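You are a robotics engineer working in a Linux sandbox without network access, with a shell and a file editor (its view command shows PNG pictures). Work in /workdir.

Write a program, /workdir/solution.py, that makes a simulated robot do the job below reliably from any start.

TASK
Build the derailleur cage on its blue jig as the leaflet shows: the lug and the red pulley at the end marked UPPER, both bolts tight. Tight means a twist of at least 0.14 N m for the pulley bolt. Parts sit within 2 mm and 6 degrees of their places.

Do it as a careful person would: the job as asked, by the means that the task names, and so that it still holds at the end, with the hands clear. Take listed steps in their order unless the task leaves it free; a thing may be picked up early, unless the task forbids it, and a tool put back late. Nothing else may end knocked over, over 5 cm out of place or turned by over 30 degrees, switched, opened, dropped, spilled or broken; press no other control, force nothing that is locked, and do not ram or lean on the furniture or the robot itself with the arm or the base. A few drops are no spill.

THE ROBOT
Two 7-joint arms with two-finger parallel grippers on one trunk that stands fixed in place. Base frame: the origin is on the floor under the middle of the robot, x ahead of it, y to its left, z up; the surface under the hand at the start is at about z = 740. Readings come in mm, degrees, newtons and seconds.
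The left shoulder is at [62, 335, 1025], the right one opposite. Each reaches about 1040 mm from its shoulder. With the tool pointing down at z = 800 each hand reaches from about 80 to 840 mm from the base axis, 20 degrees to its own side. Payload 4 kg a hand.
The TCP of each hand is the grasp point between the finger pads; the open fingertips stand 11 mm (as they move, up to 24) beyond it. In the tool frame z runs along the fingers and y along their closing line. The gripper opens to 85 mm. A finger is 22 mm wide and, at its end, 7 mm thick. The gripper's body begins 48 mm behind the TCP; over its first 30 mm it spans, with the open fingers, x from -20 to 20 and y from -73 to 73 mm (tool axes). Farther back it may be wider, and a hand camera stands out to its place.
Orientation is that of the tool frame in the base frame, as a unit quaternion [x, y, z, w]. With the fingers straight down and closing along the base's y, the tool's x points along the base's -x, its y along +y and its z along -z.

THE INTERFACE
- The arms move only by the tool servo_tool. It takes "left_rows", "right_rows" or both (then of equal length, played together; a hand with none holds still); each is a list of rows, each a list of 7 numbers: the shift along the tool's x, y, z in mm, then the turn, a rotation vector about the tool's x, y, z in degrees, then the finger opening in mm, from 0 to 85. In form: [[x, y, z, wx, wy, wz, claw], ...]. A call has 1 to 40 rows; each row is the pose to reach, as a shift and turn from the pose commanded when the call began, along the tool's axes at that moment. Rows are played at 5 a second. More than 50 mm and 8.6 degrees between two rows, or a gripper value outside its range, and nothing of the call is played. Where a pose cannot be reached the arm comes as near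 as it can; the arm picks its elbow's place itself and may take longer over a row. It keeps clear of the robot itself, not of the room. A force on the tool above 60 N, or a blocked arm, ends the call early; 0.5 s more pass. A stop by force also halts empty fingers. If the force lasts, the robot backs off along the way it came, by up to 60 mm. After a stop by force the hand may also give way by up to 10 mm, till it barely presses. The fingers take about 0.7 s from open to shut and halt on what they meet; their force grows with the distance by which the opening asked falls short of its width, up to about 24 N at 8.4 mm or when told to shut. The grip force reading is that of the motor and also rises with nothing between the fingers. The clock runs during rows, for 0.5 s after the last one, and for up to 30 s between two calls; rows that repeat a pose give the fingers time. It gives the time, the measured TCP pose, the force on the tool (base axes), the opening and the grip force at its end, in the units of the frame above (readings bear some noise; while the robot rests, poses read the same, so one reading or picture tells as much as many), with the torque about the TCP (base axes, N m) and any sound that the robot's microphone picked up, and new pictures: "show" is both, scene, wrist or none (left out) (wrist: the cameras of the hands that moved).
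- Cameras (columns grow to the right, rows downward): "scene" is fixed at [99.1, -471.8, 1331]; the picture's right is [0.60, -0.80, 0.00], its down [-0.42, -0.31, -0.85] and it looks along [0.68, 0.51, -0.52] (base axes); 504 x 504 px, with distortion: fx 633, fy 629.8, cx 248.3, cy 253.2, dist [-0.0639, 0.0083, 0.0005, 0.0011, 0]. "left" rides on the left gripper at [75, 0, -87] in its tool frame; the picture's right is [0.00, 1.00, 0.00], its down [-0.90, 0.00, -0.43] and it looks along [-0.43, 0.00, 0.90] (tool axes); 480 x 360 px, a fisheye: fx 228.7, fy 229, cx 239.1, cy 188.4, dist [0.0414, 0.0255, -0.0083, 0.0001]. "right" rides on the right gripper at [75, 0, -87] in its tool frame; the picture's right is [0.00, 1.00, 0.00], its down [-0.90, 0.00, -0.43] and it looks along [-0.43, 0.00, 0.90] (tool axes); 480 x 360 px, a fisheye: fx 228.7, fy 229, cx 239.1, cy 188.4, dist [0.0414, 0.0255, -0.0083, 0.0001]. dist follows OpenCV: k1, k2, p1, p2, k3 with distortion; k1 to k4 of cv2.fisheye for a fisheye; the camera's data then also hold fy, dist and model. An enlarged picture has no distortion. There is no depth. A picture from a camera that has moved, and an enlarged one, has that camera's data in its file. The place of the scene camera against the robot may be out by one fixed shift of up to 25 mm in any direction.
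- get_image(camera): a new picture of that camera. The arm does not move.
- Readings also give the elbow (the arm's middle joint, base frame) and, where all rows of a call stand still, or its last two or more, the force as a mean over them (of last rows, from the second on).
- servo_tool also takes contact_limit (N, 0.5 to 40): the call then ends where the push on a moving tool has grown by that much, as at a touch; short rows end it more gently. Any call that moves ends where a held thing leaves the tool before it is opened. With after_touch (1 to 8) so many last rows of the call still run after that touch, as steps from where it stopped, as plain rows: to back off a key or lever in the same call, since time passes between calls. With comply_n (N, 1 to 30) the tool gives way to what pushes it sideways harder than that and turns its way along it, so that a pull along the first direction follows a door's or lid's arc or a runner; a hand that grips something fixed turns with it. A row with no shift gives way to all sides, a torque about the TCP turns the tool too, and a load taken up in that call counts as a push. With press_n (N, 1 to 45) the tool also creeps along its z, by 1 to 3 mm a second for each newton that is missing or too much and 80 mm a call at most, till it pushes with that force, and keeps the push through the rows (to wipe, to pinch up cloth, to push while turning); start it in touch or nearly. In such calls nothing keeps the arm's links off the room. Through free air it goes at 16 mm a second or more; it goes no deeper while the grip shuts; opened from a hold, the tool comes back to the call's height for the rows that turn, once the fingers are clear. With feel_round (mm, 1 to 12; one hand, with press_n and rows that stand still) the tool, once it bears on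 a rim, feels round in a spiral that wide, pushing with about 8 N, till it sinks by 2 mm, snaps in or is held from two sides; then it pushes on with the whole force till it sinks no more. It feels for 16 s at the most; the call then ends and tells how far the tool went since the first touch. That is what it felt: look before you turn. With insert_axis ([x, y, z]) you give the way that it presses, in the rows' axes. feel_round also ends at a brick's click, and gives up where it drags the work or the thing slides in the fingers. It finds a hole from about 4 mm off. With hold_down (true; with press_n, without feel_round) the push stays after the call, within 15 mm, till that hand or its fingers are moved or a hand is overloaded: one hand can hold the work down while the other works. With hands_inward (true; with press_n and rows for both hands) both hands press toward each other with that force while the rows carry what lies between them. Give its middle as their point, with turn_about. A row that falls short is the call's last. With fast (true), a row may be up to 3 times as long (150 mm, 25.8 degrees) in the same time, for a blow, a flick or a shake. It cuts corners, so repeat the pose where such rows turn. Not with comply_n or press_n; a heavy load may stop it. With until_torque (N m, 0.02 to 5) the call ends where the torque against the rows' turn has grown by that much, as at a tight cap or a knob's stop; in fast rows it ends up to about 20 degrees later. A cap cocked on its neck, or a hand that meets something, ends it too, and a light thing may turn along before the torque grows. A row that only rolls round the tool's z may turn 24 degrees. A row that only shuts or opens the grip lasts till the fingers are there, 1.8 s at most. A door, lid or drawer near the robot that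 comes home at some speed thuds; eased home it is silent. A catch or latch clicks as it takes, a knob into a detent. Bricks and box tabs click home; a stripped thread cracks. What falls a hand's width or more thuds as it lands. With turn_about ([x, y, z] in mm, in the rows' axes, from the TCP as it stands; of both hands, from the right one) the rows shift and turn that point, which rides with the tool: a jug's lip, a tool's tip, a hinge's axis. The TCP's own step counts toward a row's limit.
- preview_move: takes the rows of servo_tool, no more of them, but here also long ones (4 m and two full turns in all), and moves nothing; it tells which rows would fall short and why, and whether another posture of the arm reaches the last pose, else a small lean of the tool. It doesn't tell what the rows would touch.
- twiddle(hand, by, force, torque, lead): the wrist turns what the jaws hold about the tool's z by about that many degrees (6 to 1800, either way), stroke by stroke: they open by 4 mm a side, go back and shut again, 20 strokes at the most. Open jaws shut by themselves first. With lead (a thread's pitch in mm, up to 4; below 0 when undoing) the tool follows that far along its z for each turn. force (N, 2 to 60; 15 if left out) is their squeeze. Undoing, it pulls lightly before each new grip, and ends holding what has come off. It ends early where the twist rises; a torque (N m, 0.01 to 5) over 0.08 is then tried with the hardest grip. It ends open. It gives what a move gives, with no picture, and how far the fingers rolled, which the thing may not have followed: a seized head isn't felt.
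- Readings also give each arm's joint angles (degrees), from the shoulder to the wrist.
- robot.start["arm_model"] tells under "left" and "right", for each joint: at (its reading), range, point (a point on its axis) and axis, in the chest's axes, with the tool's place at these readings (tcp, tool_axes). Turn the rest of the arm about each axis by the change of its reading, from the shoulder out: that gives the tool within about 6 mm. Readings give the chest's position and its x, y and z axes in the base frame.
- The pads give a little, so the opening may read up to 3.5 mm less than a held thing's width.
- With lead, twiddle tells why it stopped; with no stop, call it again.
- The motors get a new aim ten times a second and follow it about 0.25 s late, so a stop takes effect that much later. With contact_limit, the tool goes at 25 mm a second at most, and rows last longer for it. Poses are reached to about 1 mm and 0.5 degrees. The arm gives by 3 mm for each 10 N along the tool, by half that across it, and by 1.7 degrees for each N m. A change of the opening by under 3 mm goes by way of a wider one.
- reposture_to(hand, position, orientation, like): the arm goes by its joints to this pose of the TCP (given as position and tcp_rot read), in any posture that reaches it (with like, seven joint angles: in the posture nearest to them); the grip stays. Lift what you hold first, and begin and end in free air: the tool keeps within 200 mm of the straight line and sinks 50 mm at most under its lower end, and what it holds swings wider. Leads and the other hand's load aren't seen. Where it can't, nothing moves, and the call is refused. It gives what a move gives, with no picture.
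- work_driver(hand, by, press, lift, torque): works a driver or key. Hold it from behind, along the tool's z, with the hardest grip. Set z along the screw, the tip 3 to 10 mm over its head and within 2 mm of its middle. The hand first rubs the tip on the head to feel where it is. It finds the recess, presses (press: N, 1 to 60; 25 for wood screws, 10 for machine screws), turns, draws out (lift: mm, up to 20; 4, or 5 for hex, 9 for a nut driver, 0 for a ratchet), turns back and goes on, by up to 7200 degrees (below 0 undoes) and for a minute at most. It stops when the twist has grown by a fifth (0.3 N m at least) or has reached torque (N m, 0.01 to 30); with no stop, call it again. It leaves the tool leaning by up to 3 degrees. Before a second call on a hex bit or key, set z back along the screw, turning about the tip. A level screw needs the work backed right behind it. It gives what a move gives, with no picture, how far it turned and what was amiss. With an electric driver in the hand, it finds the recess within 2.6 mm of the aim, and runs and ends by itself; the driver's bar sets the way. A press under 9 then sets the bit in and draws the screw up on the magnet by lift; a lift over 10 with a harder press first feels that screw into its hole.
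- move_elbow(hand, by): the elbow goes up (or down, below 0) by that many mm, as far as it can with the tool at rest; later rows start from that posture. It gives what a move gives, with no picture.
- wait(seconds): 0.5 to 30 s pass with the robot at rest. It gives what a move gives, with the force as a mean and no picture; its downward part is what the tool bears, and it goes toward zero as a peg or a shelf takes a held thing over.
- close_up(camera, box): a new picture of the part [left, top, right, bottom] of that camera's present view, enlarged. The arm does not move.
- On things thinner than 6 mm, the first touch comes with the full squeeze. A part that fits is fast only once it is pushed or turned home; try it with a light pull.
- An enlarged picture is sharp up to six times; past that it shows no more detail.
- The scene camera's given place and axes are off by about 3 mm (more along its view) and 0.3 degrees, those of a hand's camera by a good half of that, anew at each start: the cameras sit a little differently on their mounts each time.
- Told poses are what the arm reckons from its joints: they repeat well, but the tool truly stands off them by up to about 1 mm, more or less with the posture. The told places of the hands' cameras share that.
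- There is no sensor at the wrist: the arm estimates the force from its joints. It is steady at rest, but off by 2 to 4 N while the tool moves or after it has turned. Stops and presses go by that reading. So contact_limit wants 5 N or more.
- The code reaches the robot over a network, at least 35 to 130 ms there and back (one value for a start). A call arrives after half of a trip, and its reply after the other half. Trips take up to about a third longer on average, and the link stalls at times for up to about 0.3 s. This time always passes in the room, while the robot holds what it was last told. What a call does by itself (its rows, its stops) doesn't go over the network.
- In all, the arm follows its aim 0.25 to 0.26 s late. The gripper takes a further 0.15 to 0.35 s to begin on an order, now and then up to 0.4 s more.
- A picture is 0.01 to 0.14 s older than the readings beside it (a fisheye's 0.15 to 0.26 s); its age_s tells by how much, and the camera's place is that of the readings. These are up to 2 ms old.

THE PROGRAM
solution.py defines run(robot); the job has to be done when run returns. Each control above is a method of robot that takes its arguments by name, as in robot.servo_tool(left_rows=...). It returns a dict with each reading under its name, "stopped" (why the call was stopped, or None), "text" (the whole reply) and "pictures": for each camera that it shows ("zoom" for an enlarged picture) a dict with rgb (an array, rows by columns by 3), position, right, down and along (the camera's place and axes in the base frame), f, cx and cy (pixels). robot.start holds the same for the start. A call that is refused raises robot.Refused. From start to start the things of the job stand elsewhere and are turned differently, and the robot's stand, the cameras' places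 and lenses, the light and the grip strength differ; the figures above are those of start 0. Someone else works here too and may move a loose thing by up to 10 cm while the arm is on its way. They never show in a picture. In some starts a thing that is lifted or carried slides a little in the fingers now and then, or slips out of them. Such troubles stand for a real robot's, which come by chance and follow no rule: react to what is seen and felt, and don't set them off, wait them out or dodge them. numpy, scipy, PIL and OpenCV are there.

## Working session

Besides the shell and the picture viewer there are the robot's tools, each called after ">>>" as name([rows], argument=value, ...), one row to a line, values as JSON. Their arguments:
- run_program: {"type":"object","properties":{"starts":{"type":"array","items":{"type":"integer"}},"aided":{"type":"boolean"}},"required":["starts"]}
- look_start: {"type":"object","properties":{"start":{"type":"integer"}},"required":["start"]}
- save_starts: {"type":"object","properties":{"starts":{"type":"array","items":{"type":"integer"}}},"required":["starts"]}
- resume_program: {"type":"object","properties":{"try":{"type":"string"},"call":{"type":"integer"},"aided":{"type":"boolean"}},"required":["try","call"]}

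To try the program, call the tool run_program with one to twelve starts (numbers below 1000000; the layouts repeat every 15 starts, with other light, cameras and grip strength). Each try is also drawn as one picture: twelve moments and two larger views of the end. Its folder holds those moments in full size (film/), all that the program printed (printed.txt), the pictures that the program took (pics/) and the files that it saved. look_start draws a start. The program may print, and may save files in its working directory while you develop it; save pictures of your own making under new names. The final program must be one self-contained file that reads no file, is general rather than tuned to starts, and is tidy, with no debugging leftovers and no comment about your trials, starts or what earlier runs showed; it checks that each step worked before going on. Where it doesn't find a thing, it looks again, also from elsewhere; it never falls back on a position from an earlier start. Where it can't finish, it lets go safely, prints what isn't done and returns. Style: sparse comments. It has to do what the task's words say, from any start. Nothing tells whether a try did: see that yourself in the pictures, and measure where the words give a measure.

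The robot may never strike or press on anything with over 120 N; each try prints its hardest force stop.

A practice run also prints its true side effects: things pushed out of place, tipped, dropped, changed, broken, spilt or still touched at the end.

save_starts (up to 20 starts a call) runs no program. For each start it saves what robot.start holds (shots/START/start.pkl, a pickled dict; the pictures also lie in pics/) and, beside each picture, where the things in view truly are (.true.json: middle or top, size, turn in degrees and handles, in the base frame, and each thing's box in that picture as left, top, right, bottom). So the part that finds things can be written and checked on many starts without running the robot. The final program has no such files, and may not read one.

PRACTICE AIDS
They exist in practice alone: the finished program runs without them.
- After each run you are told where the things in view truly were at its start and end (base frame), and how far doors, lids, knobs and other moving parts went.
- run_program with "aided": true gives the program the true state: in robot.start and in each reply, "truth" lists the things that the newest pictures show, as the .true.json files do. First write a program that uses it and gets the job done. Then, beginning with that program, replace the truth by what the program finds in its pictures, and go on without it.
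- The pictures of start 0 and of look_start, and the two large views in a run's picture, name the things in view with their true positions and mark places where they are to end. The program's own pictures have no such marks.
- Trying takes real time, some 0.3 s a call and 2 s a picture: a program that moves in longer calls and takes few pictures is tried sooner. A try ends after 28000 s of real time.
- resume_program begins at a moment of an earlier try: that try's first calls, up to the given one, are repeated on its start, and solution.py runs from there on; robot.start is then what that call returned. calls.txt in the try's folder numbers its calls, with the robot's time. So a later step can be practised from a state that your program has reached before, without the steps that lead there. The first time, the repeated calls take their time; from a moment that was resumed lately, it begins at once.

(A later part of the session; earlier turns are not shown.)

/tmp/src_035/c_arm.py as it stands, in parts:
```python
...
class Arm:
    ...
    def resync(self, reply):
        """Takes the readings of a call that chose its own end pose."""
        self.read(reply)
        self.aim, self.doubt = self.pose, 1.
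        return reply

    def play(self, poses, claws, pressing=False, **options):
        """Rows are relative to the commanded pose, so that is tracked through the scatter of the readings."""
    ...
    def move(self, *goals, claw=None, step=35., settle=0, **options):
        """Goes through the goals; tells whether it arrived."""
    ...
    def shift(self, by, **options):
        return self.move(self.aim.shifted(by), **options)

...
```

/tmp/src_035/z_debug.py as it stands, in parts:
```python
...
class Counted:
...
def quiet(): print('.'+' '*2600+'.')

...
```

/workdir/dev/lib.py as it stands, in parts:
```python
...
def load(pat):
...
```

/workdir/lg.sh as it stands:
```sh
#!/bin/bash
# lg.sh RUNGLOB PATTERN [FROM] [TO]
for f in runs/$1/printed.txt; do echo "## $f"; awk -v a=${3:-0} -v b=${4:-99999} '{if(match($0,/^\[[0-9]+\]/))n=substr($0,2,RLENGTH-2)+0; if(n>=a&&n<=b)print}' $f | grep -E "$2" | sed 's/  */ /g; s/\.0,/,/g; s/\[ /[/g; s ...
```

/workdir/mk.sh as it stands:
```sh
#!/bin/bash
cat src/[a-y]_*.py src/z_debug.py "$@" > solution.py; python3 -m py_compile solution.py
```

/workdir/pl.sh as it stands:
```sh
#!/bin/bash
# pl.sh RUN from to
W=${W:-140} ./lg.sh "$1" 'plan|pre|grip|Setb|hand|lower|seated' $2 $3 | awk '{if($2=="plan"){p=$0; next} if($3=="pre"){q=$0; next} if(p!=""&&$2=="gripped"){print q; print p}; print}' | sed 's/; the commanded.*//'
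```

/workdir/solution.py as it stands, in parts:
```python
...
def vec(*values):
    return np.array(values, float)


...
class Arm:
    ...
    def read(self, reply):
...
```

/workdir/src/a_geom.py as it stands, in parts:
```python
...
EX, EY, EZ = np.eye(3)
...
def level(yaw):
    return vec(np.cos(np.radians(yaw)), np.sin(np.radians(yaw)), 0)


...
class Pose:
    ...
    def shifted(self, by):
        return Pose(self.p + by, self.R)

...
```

```bash
cd /workdir; cat > dev/pa.py <<'E'
import numpy as np,glob,sys
R=[]
for f in glob.glob('runs/'+sys.argv[1]+'/printed.txt'):
    for l in open(f):
        if l.startswith('PINCH'): R.append([float(x) for x in l.split()[1:]]+[int(f.split('start')[1].split('/')[0])])
R=np.array(R);print(R.shape,R[:,-2].mean())
N='lean off claw press yaw st ty t0 F o o2 o3 t ok start'.split()
ok=R[:,13]
for i in (0,1,2,3,5,14):
    print(N[i],[(v,int((R[:,i]==v).sum()),round(ok[R[:,i]==v].mean(),2)) for v in np.unique(R[:,i])])
for i,j in((0,1),(0,2),(0,3),(2,3),(1,2),(1,3)):
    print(N[i],'x',N[j],np.unique(R[:,j]))
    for v in np.unique(R[:,i]):
        print('  ',v,['%d/%d'%(ok[m].sum(),m.sum()) for w in np.unique(R[:,j]) for m in [(R[:,i]==v)&(R[:,j]==w)]])
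print('tilts ok',np.sort(R[ok>0,12]))
print('o',[(a,int(m.sum()),round(ok[m].mean(),2)) for a,b in((0,16),(16,18),(18,18.6),(18.6,19),(19,19.4),(19.4,19.8),(19.8,30)) for m in [(R[:,9]>=a)&(R[:,9]<b)] if m.sum()])
E
python3 dev/pa.py '037_*' | sed 's/np.float64//g'
```

```text
(180, 15) 0.39444444444444443
lean [((0.0), 38, (0.05)), ((4.0), 28, (0.11)), ((7.0), 37, (0.59)), ((10.0), 40, (0.52)), ((14.0), 37, (0.62))]
off [((-10.3), 69, (0.42)), ((-9.3), 51, (0.43)), ((-8.3), 60, (0.33))]
claw [((0.0), 54, (0.46)), ((13.0), 42, (0.26)), ((17.0), 35, (0.23)), ((18.6), 49, (0.55))]
press [((1.5), 56, (0.36)), ((3.0), 67, (0.42)), ((5.5), 57, (0.4))]
st [((2.0), 76, (0.47)), ((7.0), 104, (0.34))]
start [((4.0), 60, (0.27)), ((7.0), 60, (0.5)), ((8.0), 60, (0.42))]
lean x off [-10.3  -9.3  -8.3]
   0.0 ['0/16', '2/11', '0/11']
   4.0 ['1/10', '1/6', '1/12']
   7.0 ['11/16', '5/9', '6/12']
   10.0 ['8/13', '6/13', '7/14']
   14.0 ['9/14', '8/12', '6/11']
lean x claw [ 0.  13.  17.  18.6]
   0.0 ['1/10', '1/11', '0/8', '0/9']
   4.0 ['0/6', '0/7', '1/9', '2/6']
   7.0 ['9/13', '3/9', '4/6', '6/9']
   10.0 ['7/15', '5/8', '0/5', '9/12']
   14.0 ['8/10', '2/7', '3/7', '10/13']
lean x press [1.5 3.  5.5]
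   0.0 ['1/13', '0/11', '1/14']
   4.0 ['2/8', '0/11', '1/9']
   7.0 ['8/14', '7/12', '7/11']
   10.0 ['5/10', '9/16', '7/14']
   14.0 ['4/11', '12/17', '7/9']
claw x press [1.5 3.  5.5]
   0.0 ['9/18', '9/21', '7/15']
   13.0 ['2/10', '5/13', '4/19']
   17.0 ['2/11', '0/11', '6/13']
   18.6 ['7/17', '14/22', '6/10']
off x claw [ 0.  13.  17.  18.6]
   -10.3 ['6/18', '4/14', '5/14', '14/23']
   -9.3 ['8/16', '4/12', '2/10', '8/13']
   -8.3 ['11/20', '3/16', '1/11', '5/13']
off x press [1.5 3.  5.5]
   -10.3 ['10/24', '8/22', '11/23']
   -9.3 ['6/15', '11/23', '5/13']
   -8.3 ['4/17', '9/22', '7/21']
tilts ok [ 0.  0.  0.  0.  0.  0.  0.  0.  0.  0.  0.  0.  0.  0.  0.  0.  0.  0.
  0.  0.  0.  0.  0.  0.  0.  0.  0.  0.  0.  0.  0.  0.  0.  0.  0.  0.
  0.  0.  0.  0.  0.  0.  0.  0.  0.  0.  0.  0.  0.  0.  0.  0.  0.  0.
  0.  0.  0.  0.  0.  0.  0.  0.  1.  1.  1.  1.  1.  1.  1.  1. 90.]
o [(0, 55, (0.0)), (16, 23, (0.04)), (18, 3, (0.0)), (18.6, 4, (0.0)), (19, 8, (0.38)), (19.4, 72, (0.76)), (19.8, 15, (0.8))]
```

```bash
cd /workdir; cat >> dev/pa.py <<'E'
np.set_printoptions(suppress=True,linewidth=200,precision=1)
m=(R[:,0]>=7)&((R[:,2]>18)|(R[:,2]==0))
A=R[m];A=A[np.lexsort((A[:,0],A[:,5],A[:,2]))]
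for r in A: print(' '.join('%g'%x for x in r))
E
python3 dev/pa.py '037_*' | tail -72
```

```text
7 -8.3 0 5.5 27 2 -149 0 2.4 0 0 0 0 0 8
7 -9.3 0 3 37 2 -149 0 4.9 19.7 19.7 19.7 0 1 8
7 -9.3 0 1.5 22 2 -123 0 4.4 19.6 19.6 19.6 1 1 4
7 -9.3 0 1.5 2 2 -157 0 4.5 0 0 0 0 0 7
10 -10.3 0 3 3 2 -154 0 6.3 0 0 0 0 0 8
10 -8.3 0 5.5 42 2 -147 0 8.1 19.7 19.7 19.7 0 1 8
10 -8.3 0 1.5 8 2 -150 0 4.3 0 0 0 0 0 8
10 -8.3 0 5.5 24 2 -148 0 7.8 19.7 19.7 19.7 0 1 8
10 -10.3 0 1.5 34 2 -152 0 3.4 19.7 19.7 19.7 0 1 8
10 -9.3 0 1.5 48 2 -150 0 2.9 0 0 0 0 0 8
10 -10.3 0 1.5 15 2 -138 0 2.3 19.6 19.6 19.6 1 1 4
10 -8.3 0 5.5 34 2 -124 0 10.3 0 0 0 0 0 4
10 -9.3 0 3 18 2 -122 0 6.6 0 0 0 0 0 4
10 -10.3 0 1.5 15 2 -157 0 3.9 19.5 19.5 19.5 0 1 7
14 -9.3 0 3 27 2 -134 0 4.4 19.6 19.6 19.6 0 1 4
14 -8.3 0 5.5 55 2 -138 0 6.2 19.2 19.2 19.2 0 1 4
14 -10.3 0 3 56 2 -123 0 7.8 0 0 0 0 0 4
14 -8.3 0 1.5 49 2 -168 0 2.1 19.2 19.2 19.2 0 1 4
14 -9.3 0 3 39 2 -173 0 6.3 19.6 19.6 19.6 0 1 4
14 -8.3 0 3 14 2 -152 0 4.8 19.2 19.2 19.2 0 1 7
14 -9.3 0 3 32 2 -155 0 3.4 19.5 19.5 19.5 0 1 7
14 -9.3 0 5.5 19 2 -156 0 6.5 19.5 19.5 19.5 0 1 7
7 -8.3 0 1.5 36 7 -150 0 2.7 19.7 19.7 19.7 1 1 8
7 -10.3 0 3 19 7 -149 0 3.9 19.7 19.7 19.7 0 1 8
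7 -10.3 0 5.5 23 7 -150 0 8.4 19.7 19.7 19.7 0 1 8
7 -8.3 0 1.5 42 7 -153 0 2.5 19.7 19.7 19 0 1 8
7 -8.3 0 3 19 7 -153 0 3.5 19.7 19.7 19.7 0 1 8
7 -8.3 0 5.5 3 7 -153 0 8.3 0 0 0 0 0 8
7 -10.3 0 1.5 19 7 -150 0 4.2 19.5 19.5 19.5 0 1 7
7 -8.3 0 3 38 7 -150 0 5.6 19.5 19.5 19.5 0 1 7
7 -10.3 0 1.5 11 7 -151 0 2.7 0 0 0 0 0 7
10 -10.3 0 3 28 7 -151 0 5.7 19.7 0 0 0 0 8
10 -8.3 0 5.5 48 7 -150 0 9.2 19.7 19.7 19.7 0 1 8
10 -8.3 0 3 5 7 -151 0 4.7 0 0 0 0 0 8
10 -9.3 0 3 6 7 -150 0 2.4 0 0 0 0 0 7
10 -8.3 0 5.5 9 7 -161 0 8.1 19.5 19.5 19.5 0 1 7
14 -10.3 0 3 36 7 -124 0 0.2 0 0 0 0 0 4
14 -9.3 0 3 32 7 -157 0 5.8 19.5 19.5 19.5 0 1 7
7 -8.3 18.6 5.5 0 2 -151 0 8 19.7 19.7 19.7 0 1 8
7 -10.3 18.6 1.5 15 2 -153 0 1.6 19.5 19.5 19.5 0 1 7
7 -10.3 18.6 3 3 2 -155 0 3.4 20 20 20 0 1 7
7 -10.3 18.6 5.5 35 2 -156 0 7.7 19.5 19.5 19.5 0 1 7
10 -10.3 18.6 1.5 59 2 -152 0 4.4 19.7 19.7 19.7 0 1 8
10 -9.3 18.6 3 57 2 -122 0 3.9 20 20 20 0 1 4
10 -9.3 18.6 3 31 2 -157 0 4.3 19.5 19.5 19.5 0 1 7
10 -10.3 18.6 3 17 2 -160 0 3.1 20 20 20 0 1 7
14 -10.3 18.6 5.5 11 2 -148 0 9 20.1 20.1 20.1 0 1 8
14 -10.3 18.6 1.5 47 2 -151 0 4 19.7 19.7 19.7 0 1 8
14 -8.3 18.6 3 2 2 -149 0 3.7 19.7 19.7 19.7 0 1 8
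14 -10.3 18.6 3 53 2 -168 0 4.3 19.6 19.6 19.6 0 1 4
14 -10.3 18.6 5.5 53 2 -156 0 8.1 19.5 19.5 19.5 0 1 7
7 -9.3 18.6 1.5 0 7 -122 0 3.1 19.6 18.8 18.8 0 0 4
7 -8.3 18.6 1.5 16 7 -124 0 2.2 18.8 21.6 18.3 0 0 4
7 -10.3 18.6 1.5 38 7 -123 0 1.6 20 20 21.6 0 0 4
7 -9.3 18.6 1.5 34 7 -154 0 1.1 19.5 19.5 19.5 1 1 7
7 -9.3 18.6 3 54 7 -161 0 4.1 19.5 19.5 19.5 0 1 7
10 -10.3 18.6 5.5 6 7 -147 0 3.2 19 19 19 0 0 8
10 -8.3 18.6 1.5 5 7 -151 0 2.5 19.7 17.7 18.7 0 0 8
10 -9.3 18.6 1.5 51 7 -152 0 3.7 19.7 19.7 19.7 0 1 8
10 -10.3 18.6 5.5 53 7 -152 0 9.3 20.1 20.1 20.1 0 1 8
10 -10.3 18.6 3 20 7 -122 0 3.9 22 19.6 19.6 0 1 4
10 -10.3 18.6 5.5 2 7 -116 0 8.9 19.6 19.6 18.8 0 0 4
10 -9.3 18.6 3 8 7 -150 0 4.3 20 20 20 1 1 7
10 -8.3 18.6 3 16 7 -151 0 4.6 19.5 19.5 19.5 0 1 7
14 -8.3 18.6 3 55 7 -148 0 3.6 19.7 18 18 0 0 8
14 -10.3 18.6 3 33 7 -146 0 2.8 20.1 20.1 20.1 0 1 8
14 -10.3 18.6 3 37 7 -151 0 3.2 19.7 19.7 19.7 0 1 8
14 -8.3 18.6 3 27 7 -138 0 2.8 19.6 19.6 19.6 0 1 4
14 -8.3 18.6 3 6 7 -173 0 7.5 18.8 18.3 18.3 0 0 4
14 -8.3 18.6 1.5 8 7 -169 0 4.5 18.3 18.3 18.3 0 0 4
14 -9.3 18.6 3 8 7 -150 0 3.6 20 19.5 19.5 0 1 7
14 -9.3 18.6 5.5 34 7 -162 0 8.6 19.5 19.5 19.5 0 1 7
```

View /workdir/runs/037_start9/film/04_34s.png

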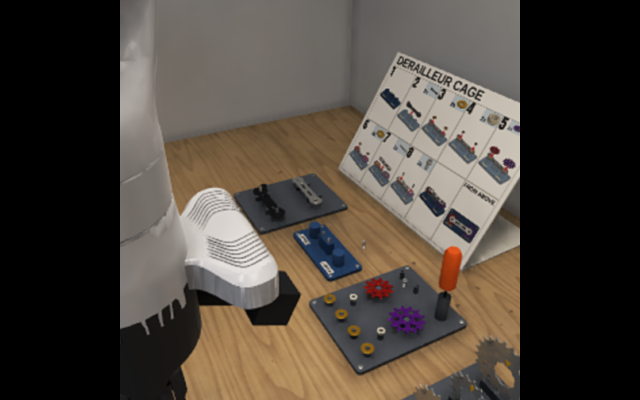

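View /workdir/runs/037_start9/film.png

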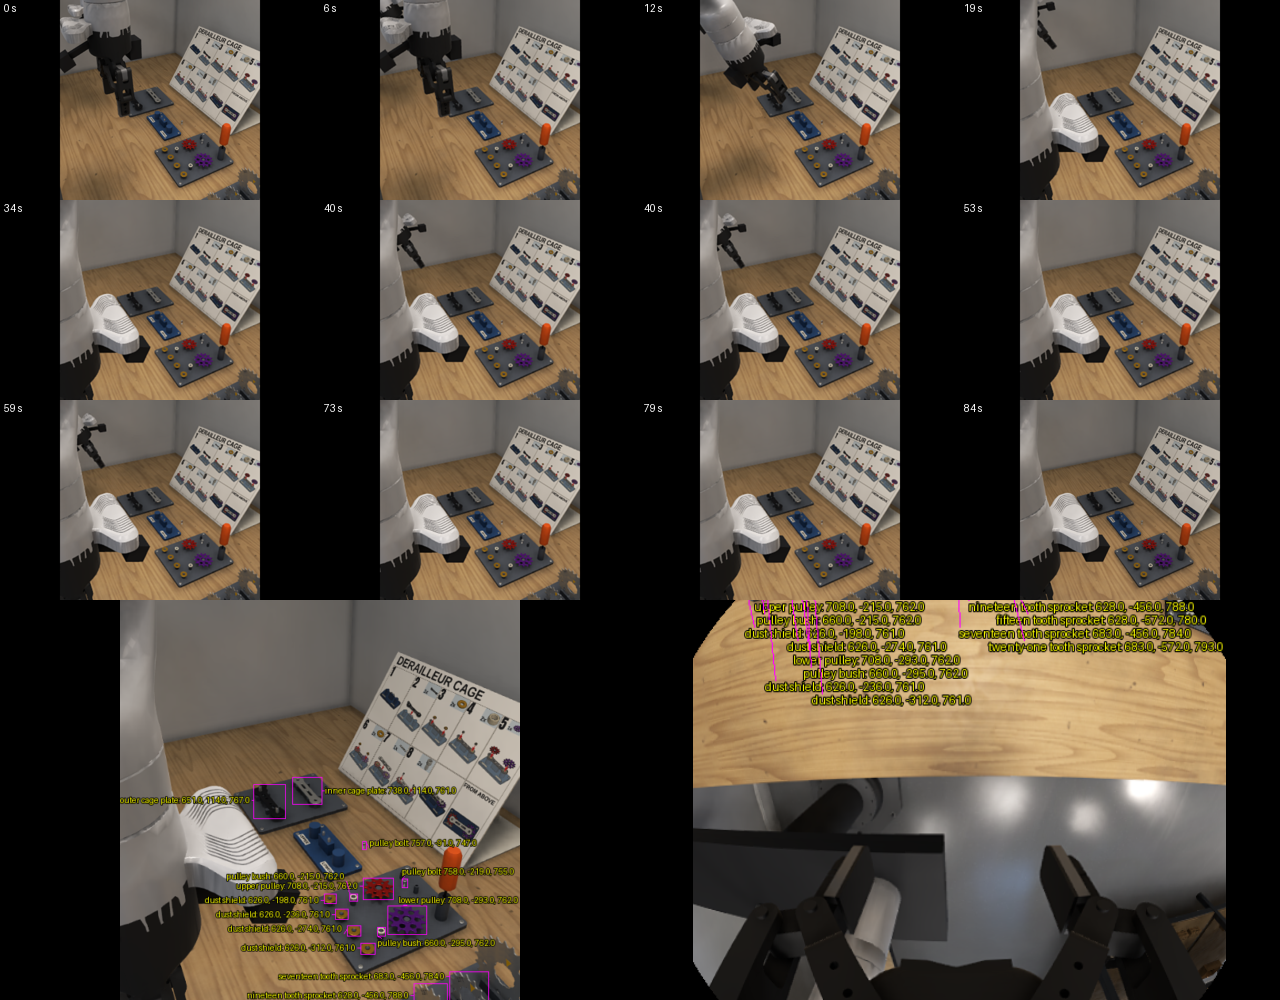

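```bash
cd /workdir; ls runs/037_start9/pics; cat dev/lib.py | head -40; cat dev/t4.py | head -30; cat dev/ed.py
```

```text
000_left.json
000_left.png
000_right.json
000_right.png
000_scene.json
000_scene.png
001_zoom.json
001_zoom.png
002_zoom.json
002_zoom.png
003_zoom.json
003_zoom.png
004_zoom.json
004_zoom.png
008_left.json
008_left.png
012_right.json
012_right.png
016_zoom.json
016_zoom.png
018_zoom.json
018_zoom.png
025_zoom.json
025_zoom.png
027_zoom.json
027_zoom.png
034_zoom.json
034_zoom.png
036_zoom.json
036_zoom.png
import glob,pickle,sys,os
for f in sorted(glob.glob('/workdir/src/[a-z]_*.py')): exec(compile(open(f).read(),f,'exec'))
def keep(*a,**k):pass
def _un(x):
    if isinstance(x,tuple) and x and isinstance(x[0],str) and x[0]=='Pose': return Pose(x[1],x[2])
    if isinstance(x,tuple) and x and isinstance(x[0],str) and x[0]=='View':
        v=View.__new__(View);v.__dict__.update(_un(x[1]));v._cache={};return v
    if isinstance(x,dict): return {k:_un(v) for k,v in x.items()}
    if isinstance(x,list): return [_un(v) for v in x]
    return x
def load(pat):
    out=[]
    for fn in sorted(glob.glob(f'/workdir/runs/{pat}/keep.pkl')):
        with open(fn,'rb') as f:
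            while True:
                try:n,t,d=pickle.load(f)
                except (EOFError,pickle.UnpicklingError):break
                d=_un(d);d['n']=n;d['tag']=t;d['run']=fn.split('/')[-2];out.append(d)
    return out
def ortho(v,c,hx,hy,res,z=None,grid=None,gain=1):
    X,Y=np.meshgrid(c[0]+hx-np.arange(0,2*hx,res),c[1]+hy-np.arange(0,2*hy,res),indexing='ij')
    u=v.project(np.stack([X,Y,X*0+(c[2] if z is None else z)],-1));im=np.clip(sample(v.rgb,u)*v.inside(u)[...,None].astype(float)*gain,0,255).astype(np.uint8)
    im=np.ascontiguousarray(im)
    if grid:
        for x in np.arange(-(hx//grid)*grid,hx,grid):
            for y in np.arange(-(hy//grid)*grid,hy,grid): cv2.circle(im,(int(round((hy-y)/res)),int(round((hx-x)/res))),1+(x==0 and y==0),(0,255,0),-1)
    return im
def tile(ims,cols,name='pics/a.png',scale=1):
    h=max(i.shape[0] for i in ims);w=max(i.shape[1] for i in ims)
    W=np.zeros((h*((len(ims)+cols-1)//cols),w*cols,3),np.uint8)
    for k,i in enumerate(ims):
        if i.ndim==2:i=np.repeat(np.clip(i,0,255)[...,None],3,2)
        W[h*(k//cols):h*(k//cols)+i.shape[0],w*(k%cols):w*(k%cols)+i.shape[1]]=i
    if scale!=1:W=cv2.resize(W,None,fx=scale,fy=scale,interpolation=cv2.INTER_AREA if scale<1 else cv2.INTER_CUBIC)
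    cv2.imwrite('/workdir/'+name,W[...,::-1])
def draw(v,pts,col=(0,255,0),im=None,text=None):
    im=v.rgb.copy() if im is None else im
    for u in v.project(np.asarray(pts)[:,:3]):
        if v.inside(u):cv2.circle(im,(int(round(u[0])),int(round(u[1]))),1,col,-1)
    if text:cv2.putText(im,text,(4,18),0,.6,(255,255,0),2)
exec(open('dev/lib.py').read())
class Rb:start=pickle.load(open('shots/0/start.pkl','rb'))
def setup(run,n=0):
    S=load(run);cell=Cell(Rb);B=cell.bench=recognise_bench([d for d in S if 'views' in d][0]['views'])
    for st in STEPS[:n]:B.fitted[st.kind,st.end]=Part(st.kind,B.jig@Pose((st.end*POST_X,0,35.5+st.seat)))
    return S,cell,B
def seat_of(B,step):return B.jig @ Pose((step.end * POST_X, 0, JIG_SEAT + 1.5 + max(step.release, step.seat)+(1.5 if step.kind is BOLT else .5)))
def sub(f,a,b,n=1):
    f='src/'+f+'.py';s=open(f).read();assert a in s,(f,a);open(f,'w').write(s.replace(a,b) if n==0 else s.replace(a,b,n))
def between(f,a,b,new):
    f='src/'+f+'.py';s=open(f).read();i=s.index(a);j=s.index(b,i) if b else len(s);open(f,'w').write(s[:i]+new+s[j:])
```

```bash
cd /workdir; cat > /tmp/w.py <<'E'
exec(open('dev/lib.py').read())
import json
c=json.load(open('runs/037_start9/pics/000_scene.json'));print(c)
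for u,v in((160,143),(260,124),(352,106),(380,116)):
    u=(u-120)*504/400;v=v*504/400
    d=vec(*c['right'])*(u-c['cx'])/c['f']+vec(*c['down'])*(v-c['cy'])/c['f']+c['along'];p=vec(*c['position']);print(p+d*(740-p[2])/d[2])
E
python3 /tmp/w.py; grep -n "def park" -A4 runs/035_start0/solution.py
```

```text
{'position': [334.7, -692.4, 1315.4], 'right': [0.8885, -0.4588, 0.0], 'down': [-0.2499, -0.4839, -0.8387], 'along': [0.3848, 0.7452, -0.5446], 'f': 621.8, 'cx': 248.3, 'cy': 253.2, 'fy': 618.8, 'dist': [-0.0639, 0.0083, 0.0005, 0.0011, 0], 'model': 'radial', 'age_s': 0.074}
[504.14 530.41 740.  ]
[781.08 522.46 740.  ]
[1079.1   517.52  740.  ]
[1112.69  414.62  740.  ]
1287:    def park(self, arm):
1288-        if not arm.parked:
1289-            self.travel(arm, Pose((400, 360 * arm.side, 1000), tool_axes(0)), alone=False)
1290-            arm.parked = True
1291-
```

```bash
cd /workdir; W=150 ./lg.sh 037_start1 'plan|pre|grip|Setb|hand|lower|seated|gauged|=====|head|found' 290 640 | awk '{if($2=="plan"){p=$0; next} if($3=="pre"){q=$0; next} if(p!=""&&$2=="gripped"){print q; print p}; print}'
```

```text
## runs/037_start1/printed.txt
[292] lowered 3 [0.01 0.23 21.11] (20.5 24.5 20.3) [-1.2 1.9 3. ] 7.9
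[298] inspect bolt head [0.57 -0.04 1.25] 0.0 0.75
[298] T seated bolt [589 76 792.0] err [0.6 0. 0.7] tilt 0 0 yaw 0 -64.0
[298] ===== screwing in the bolt at UPPER 72.91
[302] inspect bolt head [0.36 -0.24 0.39] 0.0 0.69
[302] T head bolt [589 76 792.0] err [0.4 -0.2 -0.1] tilt 0 0 yaw 0 -64.0
[329] inspect bolt head [0.44 -0.14 -4.66] 0.0 0.71
[329] T head bolt [589 76 787.0] err [0.5 -0.1 -0.2] tilt 0 0 yaw 0 -60.0
[329] ===== fitting the bolt at LOWER 73.47
[333] T pre bolt [764 -131 747.0] err [0.1 0.6 0.5] tilt 0 0 yaw 0 150.0
[333] plan bolt [764.08 -130.45 752. ] True 0.83 left pick(-30 25) drop(-15 25) local[-0. 0. -4.6] open 16 False
[336] gripped 7.9 [-0.7 1.1 2.1] [-0.56 0.22 -0.32] [0.84 -0.21 19.7 ]
[341] in hand [-0.24 -0.02 19.19] [-1.08 -0.02 -0.5 ] 0.17 0.51
[341] T hand bolt [588 -16 805.0] err [-0.6 0.7 -1.2] tilt 0 1 yaw 15 139.0
[343] stopped in row 11 (left hand): touch
[343] gauged [0.14 -0.02 18.39] [0.2 1.6 -1.6]
[346] lowered 0 [0.6 -0.5 24.35] (20.5 24.5 20.3) [-0.3 -0.7 5.9] 7.9
[349] in hand [0.27 0.03 18.46] [0.14 0.05 0.06] 0.16 0.48
[349] T hand bolt [588 -16 800.0] err [0.2 -0.1 -0. ] tilt 0 1 yaw 15 139.0
[351] stopped in row 9 (left hand): touch
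[351] gauged [0.22 0.03 18.58] [-1.9 -0.9 1.4]
[354] stopped in row 6 (left hand): touch
[354] lowered 1 [0.34 -0.23 24.26] (20.5 24.5 20.3) [-1.1 0.8 0.6] 7.9
[357] stopped in row 6 (left hand): touch
[357] lowered 2 [1.44 -0.03 24.36] (20.5 24.5 20.3) [0.7 0.8 2.7] 7.9
[360] stopped in row 6 (left hand): touch
[360] lowered 3 [-0.46 0.17 22.86] (20.5 24.5 20.3) [1.1 -0.4 2.8] 7.9
[363] lowered 4 [1.41 0.52 24. ] (20.5 24.5 20.3) [-1.4 0.9 6.2] 7.9
[366] lowered 5 [-0.42 -0.34 22.78] (20.5 24.5 20.3) [-1.9 0.5 5.9] 7.9
[369] stopped in row 6 (left hand): touch
[369] lowered 6 [0.54 0.57 24.36] (20.5 24.5 20.3) [-1. 1.8 1.8] 7.9
[372] in hand [0.25 0.19 18.59] [0.03 0.16 0.02] 0.09 0.47
[372] T hand bolt [588 -16 800.0] err [-0.3 -0.1 -0.3] tilt 0 1 yaw 15 139.0
[374] stopped in row 9 (left hand): touch
[374] gauged [0.27 0.19 18.55] [-2.7 0. 1.2]
[377] lowered 7 [0.8 -1.54 24.04] (20.5 24.5 20.3) [-0.3 0.1 5.9] 7.9
[380] stopped in row 6 (left hand): touch
[380] lowered 8 [2.23 -0.8 24.4 ] (20.5 24.5 20.3) [-0.9 -0.2 1.4] 7.9
[383] lowered 9 [-1.37 0.4 22.8 ] (20.5 24.5 20.3) [-1. 1.5 4.6] 7.9
[386] stopped in row 6 (left hand): touch
[386] lowered 10 [1.93 0.4 24.8 ] (20.5 24.5 20.3) [0.2 0.2 2.2] 7.9
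[389] stopped in row 6 (left hand): touch
[389] lowered 11 [-1.07 -0.9 24.4 ] (20.5 24.5 20.3) [-4.3 -0.6 1.6] 7.9
[392] lowered 12 [1.9 -1.84 24.24] (20.5 24.5 20.3) [-1.2 2.6 5.2] 7.9
[395] in hand [0.26 -0.1 18.55] [-0.01 -0.3 -0. ] 0.08 0.47
[395] T hand bolt [588 -16 800.0] err [0.1 0.6 0.2] tilt 0 1 yaw 15 139.0
[397] stopped in row 9 (left hand): touch
[397] gauged [0.17 -0.1 18.73] [-0.4 1. 0.3]
[400] stopped in row 6 (left hand): touch
[400] lowered 13 [-1.1 0.99 22.6 ] (20.5 24.5 20.3) [-0.6 0. 3.3] 7.9
[403] stopped in row 6 (left hand): touch
[403] lowered 14 [1.6 0.99 24.3 ] (20.5 24.5 20.3) [1.3 -0.4 1.7] 7.9
[406] stopped in row 6 (left hand): touch
[406] lowered 15 [-0.8 -1.41 24.3 ] (20.5 24.5 20.3) [-1.5 -0.2 2.2] 7.9
[409] stopped in row 6 (left hand): touch
[409] lowered 16 [1.37 -1.55 24.24] (20.5 24.5 20.3) [0.1 -0.6 2.1] 7.9
[412] stopped in row 6 (left hand): touch
[412] lowered 17 [-0.27 1.26 24.07] (20.5 24.5 20.3) [-0.9 0.1 0.7] 7.9
[415] stopped in row 6 (left hand): touch
[415] lowered 18 [1.01 1.65 24.21] (20.5 24.5 20.3) [0.6 -0.3 3.8] 7.9
[418] in hand [0.12 -0.07 18.71] [-0.05 0.04 -0.02] 0.05 0.46
[418] T hand bolt [588 -16 800.0] err [-0.3 -0.1 0.3] tilt 0 1 yaw 15 139.0
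[420] stopped in row 8 (left hand): touch
[420] gauged [0.26 -0.07 18.42] [-1.2 0.4 2.4]
[423] lowered 19 [0.14 -2.01 24.37] (20.5 24.5 20.3) [0.3 -0.1 5. ] 7.9
Setback: the bolt at LOWER does not go on.
[496] T found bolt [588 76 787.0] err [-18.1 -112. -4.3] tilt 180 0 yaw 0 -59.0
Setback: the bolt is not where it was seen.
[568] T found bolt [441 26 743.0] err [0.1 1.9 0.6] tilt 78 78 yaw -38 -144.0
[572] T pre bolt [441 26 743.0] err [0.1 -1. 0.6] tilt 78 78 yaw -32 -144.0
[572] plan bolt [445.33 23.71 744.51] True 6.09 right pick(162 43) drop(-90 -35) local[-7.5 0. -1.5] open 16 False
[575] gripped 7.3 [-1.2 1.9 0.5] [0.77 0.26 -0.33] [-6.8 -0.53 23.36]
[581] in hand [-3.71 -0.01 21.2 ] [3.09 -0.01 -2.16] 0.18 0.32
[581] T hand bolt [587 -18 802.0] err [0.6 -3.1 2.1] tilt 0 4 yaw 90 -59.0
[583] stopped in row 7 (right hand): touch
[583] gauged [-5.54 0. 25.17] [-1.9 0.5 1.5]
[586] stopped in row 6 (right hand): touch
[586] lowered 0 [0.36 0.07 24.13] (20.5 24.5 20.3) [-1.1 -0.6 1.6] 7.3
[589] in hand [-7.54 0.1 26.57] [-1.99 0.1 1.4 ] 0.12 0.36
[589] T hand bolt [588 -18 800.0] err [-0.2 3.5 0.1] tilt 0 4 yaw 90 -59.0
[591] stopped in row 11 (right hand): touch
[591] gauged [-7.99 0.1 25.92] [0.3 0.2 -0.8]
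[594] stopped in row 6 (right hand): touch
[594] lowered 1 [0.3 0.68 25.4 ] (20.5 24.5 20.3) [0.4 -1.1 0. ] 7.3
[597] stopped in row 6 (right hand): touch
[597] lowered 2 [-0.1 -0.52 25.6 ] (20.5 24.5 20.3) [0.9 1.2 0.4] 7.3
[600] stopped in row 6 (right hand): touch
[600] lowered 3 [0.45 1.46 25.48] (20.5 24.5 20.3) [-1.6 -0.8 1.2] 7.3
[603] stopped in row 6 (right hand): touch
[603] lowered 4 [1.3 -0.32 25.5 ] (20.5 24.5 20.3) [0.1 -0.5 1.5] 7.3
[606] stopped in row 6 (right hand): touch
[606] lowered 5 [-0.2 0.98 25.5 ] (20.5 24.5 20.3) [-0.5 -1. 0.7] 7.3
[609] stopped in row 6 (right hand): touch
[609] lowered 6 [1.6 0.78 25.5 ] (20.5 24.5 20.3) [0.2 0.2 -1. ] 7.3
[612] in hand [-6.54 0.19 24.9 ] [1.45 0.09 -1.02] 0.32 0.38
[612] T hand bolt [588 -21 800.0] err [0. 1.6 0.3] tilt 0 3 yaw 90 -59.0
[614] stopped in row 9 (right hand): touch
[614] gauged [-6.19 0.19 25.4 ] [-1.4 -2.8 1. ]
[617] stopped in row 6 (right hand): touch
[617] lowered 7 [-0.34 -0.81 24.67] (20.5 24.5 20.3) [-0.2 -1.5 2.6] 7.3
[620] stopped in row 6 (right hand): touch
[620] lowered 8 [-0.11 -1.79 25. ] (20.5 24.5 20.3) [0.3 0.9 1.5] 7.3
[623] lowered 9 [-0.11 2.61 20.5 ] (20.5 24.5 20.3) [-0.6 1.2 2.8] 7.3
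[629] inspect bolt head [0.09 0.67 -0.26] 0.0 0.44
Setback: the bolt is not on its seat.
```

```bash
cd /workdir; cat > dev/bs.py <<'E'
import re,glob,sys,numpy as np
for f in sorted(sum((glob.glob('runs/'+a+'/printed.txt') for a in sys.argv[1:]),[])):
    seq=[]
    for l in open(f):
        m=re.match(r'\[(\d+)\] lowered (\d+) \[(.*?)\] \(20.5',l)
        if m:
            v=[float(x) for x in m[3].split()]
            if m[2]=='0':seq.append([])
            seq[-1].append(v)
    for s in seq:print(f[5:16],len(s),' '.join('%.1f'%v[2] for v in s),'last',s[-1][:2])
E
python3 dev/bs.py '02*' '03*'
```

```text
025_start10 1 21.0 last [0.22, -0.15]
025_start10 1 21.7 last [0.05, -0.43]
026_start10 1 21.7 last [-0.32, -0.2]
026_start10 1 20.7 last [-0.06, 0.36]
026_start7/ 1 20.8 last [0.02, -0.37]
026_start7/ 1 21.2 last [-0.09, -0.59]
031_start0/ 1 21.4 last [0.13, 0.01]
031_start3/ 1 22.0 last [0.58, 0.07]
031_start3/ 1 20.8 last [0.21, -0.02]
035_start0/ 1 20.7 last [0.17, -0.16]
035_start11 1 22.2 last [0.03, -0.04]
035_start11 1 20.8 last [-0.12, -0.16]
035_start4/ 2 23.8 20.9 last [0.35, 0.01]
035_start4/ 1 21.7 last [0.3, -0.57]
035_start8/ 1 21.4 last [0.18, 0.0]
035_start8/ 1 20.8 last [0.17, -0.7]
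035_start9/ 4 23.5 23.6 24.0 21.7 last [-0.91, -0.15]
035_start9/ 1 22.3 last [0.39, 0.1]
036_start0/ 2 24.3 20.7 last [-0.24, -0.05]
036_start9/ 1 21.9 last [-0.06, 0.03]
036_start9/ 1 21.8 last [-0.51, 0.32]
037_start0/ 1 20.4 last [-0.22, -0.25]
037_start0/ 2 24.4 20.8 last [-0.01, 0.15]
037_start0/ 1 20.5 last [0.2, 0.02]
037_start1/ 4 24.3 24.1 24.3 21.1 last [0.01, 0.23]
037_start1/ 20 24.4 24.3 24.4 22.9 24.0 22.8 24.4 24.0 24.4 22.8 24.8 24.4 24.2 22.6 24.3 24.3 24.2 24.1 24.2 24.4 last [0.14, -2.01]
037_start1/ 10 24.1 25.4 25.6 25.5 25.5 25.5 25.5 24.7 25.0 20.5 last [-0.11, 2.61]
037_start6/ 2 24.3 21.0 last [0.51, -0.12]
037_start6/ 1 20.3 last [0.39, -0.21]
```

```bash
cd /workdir; cat > dev/e19.py <<'E'
def run(robot):
    robot=Counted(robot)
    if 'arm_model' not in robot.start: robot.start['arm_model']={n:{'point':[0,[62,335,0]]} for n in('left','right')}
    A=Arm(robot,'left');A.claw=0
    P=A.pose.shifted(-vec(.6,-.5,24.35))
    A.shift(10*EZ,pressing=True);A.resync(robot.wait(seconds=.5));A.shift(2*EZ);A.shift(-2*EZ)
    for x in (-2,-1.5,-1,-.5,0,.5):
        row=[]
        for y in (-1,-.5,0,.5,1,1.5):
            A.move(P.shifted((x,y,27)),step=4)
            g=P.shifted((x,y,20.3));A.move(g,step=1.3,contact_limit=7,pressing=True)
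            h=A.pose.p[2]-P.p[2];s='%.1f(%d)'%(h,A.force[2])
            if 21.3<h<23.8:
                A.play([g.shifted(.8*level(60*k)*(0<k<12)) for k in range(14)],[0]*14,pressing=True)
                s+='>%.1f(%d)'%(A.pose.p[2]-P.p[2],A.force[2])
            row.append(s.ljust(17));A.move(P.shifted((x,y,28)),step=3)
        print(x,*row)
    quiet()
E
./mk.sh dev/e19.py
```

```text
(no output)
```

>>> resume_program(try="037_start1", call=346, aided=true)

```text
start 1: the program ran to its end; ended at 832 s after 141 calls; force stops 0; side effects: cg bolt is still touched; picture: runs/038_start1/film.png
truly, at the start (base frame, mm): outer cage plate middle [551.0, 214.0, 767.0], turned -90.0 degrees; inner cage plate middle [619.0, 219.0, 756.0], turned -90.0 degrees; upper pulley middle [608.0, -115.0, 762.0], turned -90.0 degrees; pulley bush middle [560.0, -115.0, 762.0], turned -90.0 degrees; dust shield middle [526.0, -98.0, 761.0], turned -90.0 degrees; dust shield middle [526.0, -174.0, 761.0], turned -90.0 degrees; lower pulley middle [608.0, -193.0, 762.0], turned -90.0 degrees; pulley bush middle [560.0, -195.0, 762.0], turned -90.0 degrees; dust shield middle [526.0, -136.0, 761.0], turned -90.0 degrees; dust shield middle [527.0, -225.0, 755.0], turned -94.0 degrees; pulley bolt middle [745.0, -89.0, 747.0], turned -63.0 degrees; pulley bolt middle [764.0, -131.0, 747.0], turned 150.0 degrees; hex driver middle [668.0, -203.0, 815.0], turned -90.0 degrees; nineteen tooth sprocket middle [528.0, -356.0, 788.0], turned 90.0 degrees; seventeen tooth sprocket middle [583.0, -356.0, 784.0], turned 90.0 degrees; twenty-five tooth sprocket middle [637.0, -357.0, 801.0], turned 90.0 degrees
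truly, at the end (base frame, mm): outer cage plate middle [591.0, 35.0, 781.0], turned -89.0 degrees; inner cage plate middle [588.0, 30.0, 787.0], turned -89.0 degrees; upper pulley middle [588.0, 76.0, 781.0], turned -64.0 degrees; lower pulley middle [588.0, -16.0, 781.0], turned 1.0 degrees; pulley bolt middle [587.0, 76.0, 787.0], turned -58.0 degrees; pulley bolt middle [588.0, -14.0, 799.0], turned 138.0 degrees; hex driver middle [668.0, -203.0, 815.0], turned -90.0 degrees; leaflet middle [882.0, 30.0, 873.0], turned -90.0 degrees; fifteen tooth sprocket middle [528.0, -472.0, 780.0], turned 90.0 degrees; nineteen tooth sprocket middle [528.0, -356.0, 788.0], turned 90.0 degrees; twenty-one tooth sprocket middle [583.0, -472.0, 793.0], turned 90.0 degrees; seventeen tooth sprocket middle [583.0, -356.0, 784.0], turned 90.0 degrees; twenty-five tooth sprocket middle [637.0, -357.0, 801.0], turned 90.0 degrees; twenty-three tooth sprocket middle [638.0, -472.0, 797.0], turned 90.0 degrees; thirteen tooth sprocket middle [506.0, -740.0, 765.0], turned -99.0 degrees; cassette spacer middle [578.0, -740.0, 765.0], turned -90.0 degrees
                                                                                                                                                                                                                                                                                                                                                                                                                                                                                                                                                                                                                                                                                                                                                                                                                                                                                                                                                                                                                                                                                                                                                                                                                                                                                         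                                                                                                                                                                                                                                                                                                                                                                                                                                                                                                                                                                                                                                                                                                                                                                                                                                                                                                                                                                                                                                                                                                                                                                                                                                                                                                         .
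```

```bash
cd /workdir; grep -v '^\[' runs/038_start1/printed.txt | cut -c1-140
```

```text
-2 23.2(0)>23.0(5)   23.2(2)>23.0(6)   23.2(1)>23.0(5)   23.0(4)>23.1(4)   23.1(1)>22.9(6)   23.1(5)>23.0(6)  
-1.5 24.8(0)           23.1(5)>23.0(5)   23.0(3)>22.8(7)   22.9(5)>22.9(5)   22.9(4)>22.9(4)   23.0(3)>23.0(2)  
-1 24.8(1)           24.6(2)           23.0(5)>22.9(5)   23.2(5)>23.2(5)   23.1(1)>23.0(5)   22.8(4)>22.8(5)  
-0.5 24.7(1)           24.7(1)           23.2(5)>23.2(5)   23.0(2)>22.9(5)   23.2(5)>23.2(6)   24.1(4)          
0 24.6(3)           24.4(5)           24.1(6)           23.0(5)>23.0(5)   23.2(6)>23.2(5)   23.2(4)>23.2(5)  
0.5 24.4(6)           23.0(5)>23.0(4)   23.1(4)>23.1(5)   23.2(4)>23.2(5)   23.0(4)>23.0(5)   23.0(4)>23.0(4)  
.                                                                                                                                           
```

```bash
cd /workdir; ./lg.sh 037_start1 'seen|found|Setb' 424 570 | head -40; ./pl.sh 037_start0 300 560 | head -50; cat dev/ov.py
```

```text
## runs/037_start1/printed.txt
[452] seen bolt [447.47 26.61 733.72] 180.0 0.01 0.48
[474] seen bolt [447.22 26.35 735.77] 180.0 -0.01 0.48
[496] seen bolt [614.88 -37.34 757.01] 180.0 -0.01 0.25
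[496] seen bolt [569.89 -35.97 778.18] 180.0 0.01 0.56
[496] seen bolt [614.3 85.65 771.43] 29.51 -33.76 0.19
[496] seen bolt [573.37 59.37 782.9 ] 180.0 0.02 0.48
[496] seen bolt [615.26 101.16 743. ] 180.0 0.01 0.44
[496] seen bolt [583.26 95.6 775.76] 180.0 -0.02 0.38
[496] seen bolt [589. 97.8 758. ] 0.0 0.0 0.18
[496] seen bolt [595.29 97.18 743. ] 180.0 -0.01 0.32
[496] seen bolt [599.93 75.32 754.9 ] 180.0 -0.0 0.47
[496] seen bolt [603.7 80.47 763. ] 180.0 0.0 0.41
[496] T found bolt [588 76 787.0] err [-18.1 -112. -4.3] tilt 180 0 yaw 0 -59.0
Setback: the bolt is not where it was seen.
[523] seen bolt [582.32 -64.27 735.65] 180.0 0.01 0.27
[523] seen bolt [587.61 -27.38 729.81] 152.52 -57.2 0.38
[523] seen bolt [581.06 -32.22 750.96] 120.78 138.5 0.35
[523] seen bolt [563.08 -14.77 776.06] 128.41 87.52 0.28
[523] seen bolt [560.36 -43.27 785.25] 24.26 -87.41 0.11
[523] seen bolt [564.57 -29.95 784.9 ] 180.0 -0.01 0.35
[523] seen bolt [607.57 -28.93 748.19] 57.16 -149.14 0.19
[545] seen bolt [614.3 -37.19 756.64] 180.0 -0.01 0.24
[545] seen bolt [612.98 85.28 770.63] 180.0 0.02 0.31
[545] seen bolt [615.69 -36.08 765.18] 20.11 -150.24 0.12
[545] seen bolt [573.7 59.42 785.92] 180.0 0.03 0.44
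[545] seen bolt [614.76 101.5 739.61] 180.0 0.0 0.46
[545] seen bolt [568.81 -34.19 782.41] 180.0 0.0 0.52
[545] seen bolt [603.02 81.36 757.33] 180.0 0.01 0.43
[545] seen bolt [599.8 82.64 744.52] 78.5 -173.43 0.43
[545] seen bolt [604.47 73.86 743. ] 180.0 -0.01 0.56
[568] seen bolt [445.26 26.3 744.51] 78.5 -37.92 0.53
[568] T found bolt [441 26 743.0] err [0.1 1.9 0.6] tilt 78 78 yaw -38 -144.0
## runs/037_start0/printed.txt
[315] T pre bolt [791 -205 755.0] err [0. 1.5 0.5] tilt 180 180 yaw 0 -70.0
[315] plan bolt [791.01 -203.49 751. ] False 2.9 left pick(-42 38) drop(85 -20) local[-9.2 -0. -2.1] open 16 False
[318] gripped 8.0 [1.9 -0.5 1.1] [-0.08 0.19 -0.3 ] [-8.25 0.13 22.47]
Setback: the bolt lies where the fingers cannot take it.
Setback: the bolt lies where the fingers cannot take it.
[427] T pre bolt [540 -10 743.0] err [0.8 -0.8 0.6] tilt 78 78 yaw -86 -45.0
[427] plan bolt [540.13 -15.12 744.51] True 8.38 right pick(82 43) drop(-105 -35) local[-7.5 0. -1.5] open 16 False
[430] gripped 8.0 [-1.5 0.8 -0.6] [0.06 0.45 -0.23] [-7.34 0.43 22.89]
[436] in hand [-6.36 -0.4 22.2 ] [0.97 -0.4 -0.69] 0.48 0.51
[436] T hand bolt [688 -65 803.0] err [-0.5 -1. 0.2] tilt 0 3 yaw 75 86.0
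[438] stopped in row 9 (right hand): touch
[441] lowered 0 [0.58 0.51 24.35] (20.5 24.5 20.3) [-2.3 0.8 5.4] 8.0
[444] in hand [-22.78 1.72 34.13] [-16.65 2.12 11.59] 0.11 0.41
[444] T hand bolt [687 -64 799.0] err [3.1 19.1 0.6] tilt 0 3 yaw 75 86.0
[446] stopped in row 10 (right hand): touch
[449] lowered 1 [-0.01 0.15 20.77] (20.5 24.5 20.3) [0.7 0.3 -0.3] 8.0
Setback: the bolt is not on its seat.
exec(open('dev/lib.py').read())
# ov.py RUN n1,n2,.. [size]
ims=[];N=int(os.environ.get('N',200))
for a in sys.argv[1:]:
    run,ns=a.split(':');ns=[int(x) for x in ns.split(',')]
    for d in load(run):
        if d['n'] in ns and 'fit' in d:
            k=KN.get(d.get('kind')) or globals()[d['outline']]
            for v in d['views']:ims.append(overlay(v,k,d['fit'],r=float(os.environ.get('R',0)) or (k.reach+4 if hasattr(k,'reach') else 12),n=N,text=f"{d['n']} {d.get('score',0):.2f} t{tilt_of(d['fit'].axis):.0f}"))
tile(ims,min(len(ims),1600//N))
```

```bash
cd /workdir; grep -n "def bright_spots" -A32 src/b_view.py; grep -n "def slide_search" -A40 src/b_view.py
```

```text
241:def bright_spots(view, z):
242-    """Outlines, on the level z, of the spots that are brighter or more golden than their surroundings."""
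243-    shrink = 1 / (1.5 * view.scale(view.on_plane(view.size / 2, z)))
244-    small = cv2.resize(view.rgb, None, fx=shrink, fy=shrink, interpolation=cv2.INTER_AREA)
245-
246-    def features(rgb):
247-        green, blue = np.log(rgb[..., 1] + 20), np.log(rgb[..., 2] + 20)
248-        return np.dstack([green, blue, green - blue])
249-    small = cv2.medianBlur(cv2.copyMakeBorder(small, *[13] * 4, cv2.BORDER_REFLECT), 27)[13:-13, 13:-13]
250-    around = cv2.dilate(features(small.astype(np.float32)), np.ones((5, 5), np.uint8))
251-    excess = (features(smooth(view.rgb, .8)) - cv2.resize(around, view.rgb.shape[1::-1])).max(2)
252-    spots = []
253-    for least in (.17, .3):
254-        mask = cv2.morphologyEx((excess > least).astype(np.uint8), cv2.MORPH_CLOSE, np.ones((5, 5), np.uint8))
255-        for contour in outer_contours(mask):
256-            if cv2.contourArea(contour) > 30 and view.inside(contour, 2).all():
257-                spots.append(view.on_plane(contour[:, 0], z))
258-    return [spot[:, :2].astype(np.float32) for spot in spots if view.shows(spot.mean(0))]
259-
260-
261-def outer_contours(mask):
262-    return cv2.findContours(mask.astype(np.uint8), cv2.RETR_EXTERNAL, cv2.CHAIN_APPROX_NONE)[0]
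263-
264-
265-def crossing(eyes, points):
266-    """The place nearest to the lines from these eyes through these points, and how far they miss it."""
267-    squashes = [np.eye(3) - np.outer(ray, ray) for ray in unit(np.subtract(points, eyes))]
268-    place = np.linalg.lstsq(sum(squashes), sum(s @ eye for s, eye in zip(squashes, eyes)), rcond=None)[0]
269-    return place, max(norm(s @ (place - eye)) for s, eye in zip(squashes, eyes))
270-
271-
272-def colour_sights(views):
273-    return [(view, view.soft(1.)) for view in views]
196:def slide_search(view, outline, poses, span, floor=5.):
197-    """Slides each pose on its level to where the picture's edges agree best; gives each with its score, up to 1."""
198-    scale = view.scale(poses[0].p)
199-    sigma = float(max(round(.22 * scale), 1))
200-    field = view.edges(sigma, floor)
201-    ticks = np.linspace(-1, 1, 2 * int(span * scale / sigma + 2) + 1) * span * scale
202-    shifts = np.stack(np.meshgrid(ticks, ticks), -1).reshape(-1, 1, 2)
203-    results = []
204-    for pose in poses:
205-        pixels, angles = template(view, outline, pose)
206-        if len(pixels) < 8:
207-            results.append((0., pose))
208-            continue
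209-        scores = np.einsum('spk,pk->s', sample(field, pixels + shifts), angles) / len(pixels)
210-        point = view.on_plane(view.project(pose.p) + shifts[scores.argmax(), 0], pose.p[2])
211-        results.append((float(scores.max()), Pose(point, pose.R)))
212-    return results
213-
214-
215-def best_of(scored):
216-    return max(scored, key=lambda entry: entry[0])
217-
218-
219-def sightings(view, outline, attitudes, z, pitch, floor, least):
220-    """Scans a whole picture for an outline in any of these attitudes; gives scores and poses on the level z."""
221-    corners = view.on_plane(view.size * [[0, .5], [1, .5], [.5, 0], [.5, 1]], z)
222-    low, high = corners.min(0), corners.max(0)
223-    top, held = view.from_above((low + high) / 2, np.minimum(high - low, 600)[:2] / 2, pitch)
224-    field = top.edges(1.2, floor) * held[..., None]
225-    best, which = np.zeros(held.shape, np.float32), np.zeros(held.shape, int)
226-    for index, R in enumerate(attitudes):
227-        pose = Pose((low + high) / 2, R)
228-        pixels, angles = template(top, outline, pose)
229-        cells = np.round(pixels - top.project(pose.p)).astype(int)
230-        reach = abs(cells).max()
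231-        kernel = np.zeros((2 * reach + 1, 2 * reach + 1, 2), np.float32)
232-        np.add.at(kernel, (cells[:, 1] + reach, cells[:, 0] + reach), angles / len(cells))
233-        score = sum(cv2.filter2D(field[..., k], -1, kernel[..., k], borderType=cv2.BORDER_CONSTANT) for k in (0, 1))
234-        which[score > best] = index
235-        best = np.maximum(best, score)
236-    peaks = (best > least) & (best == cv2.dilate(best, np.ones((15, 15), np.uint8)))
```

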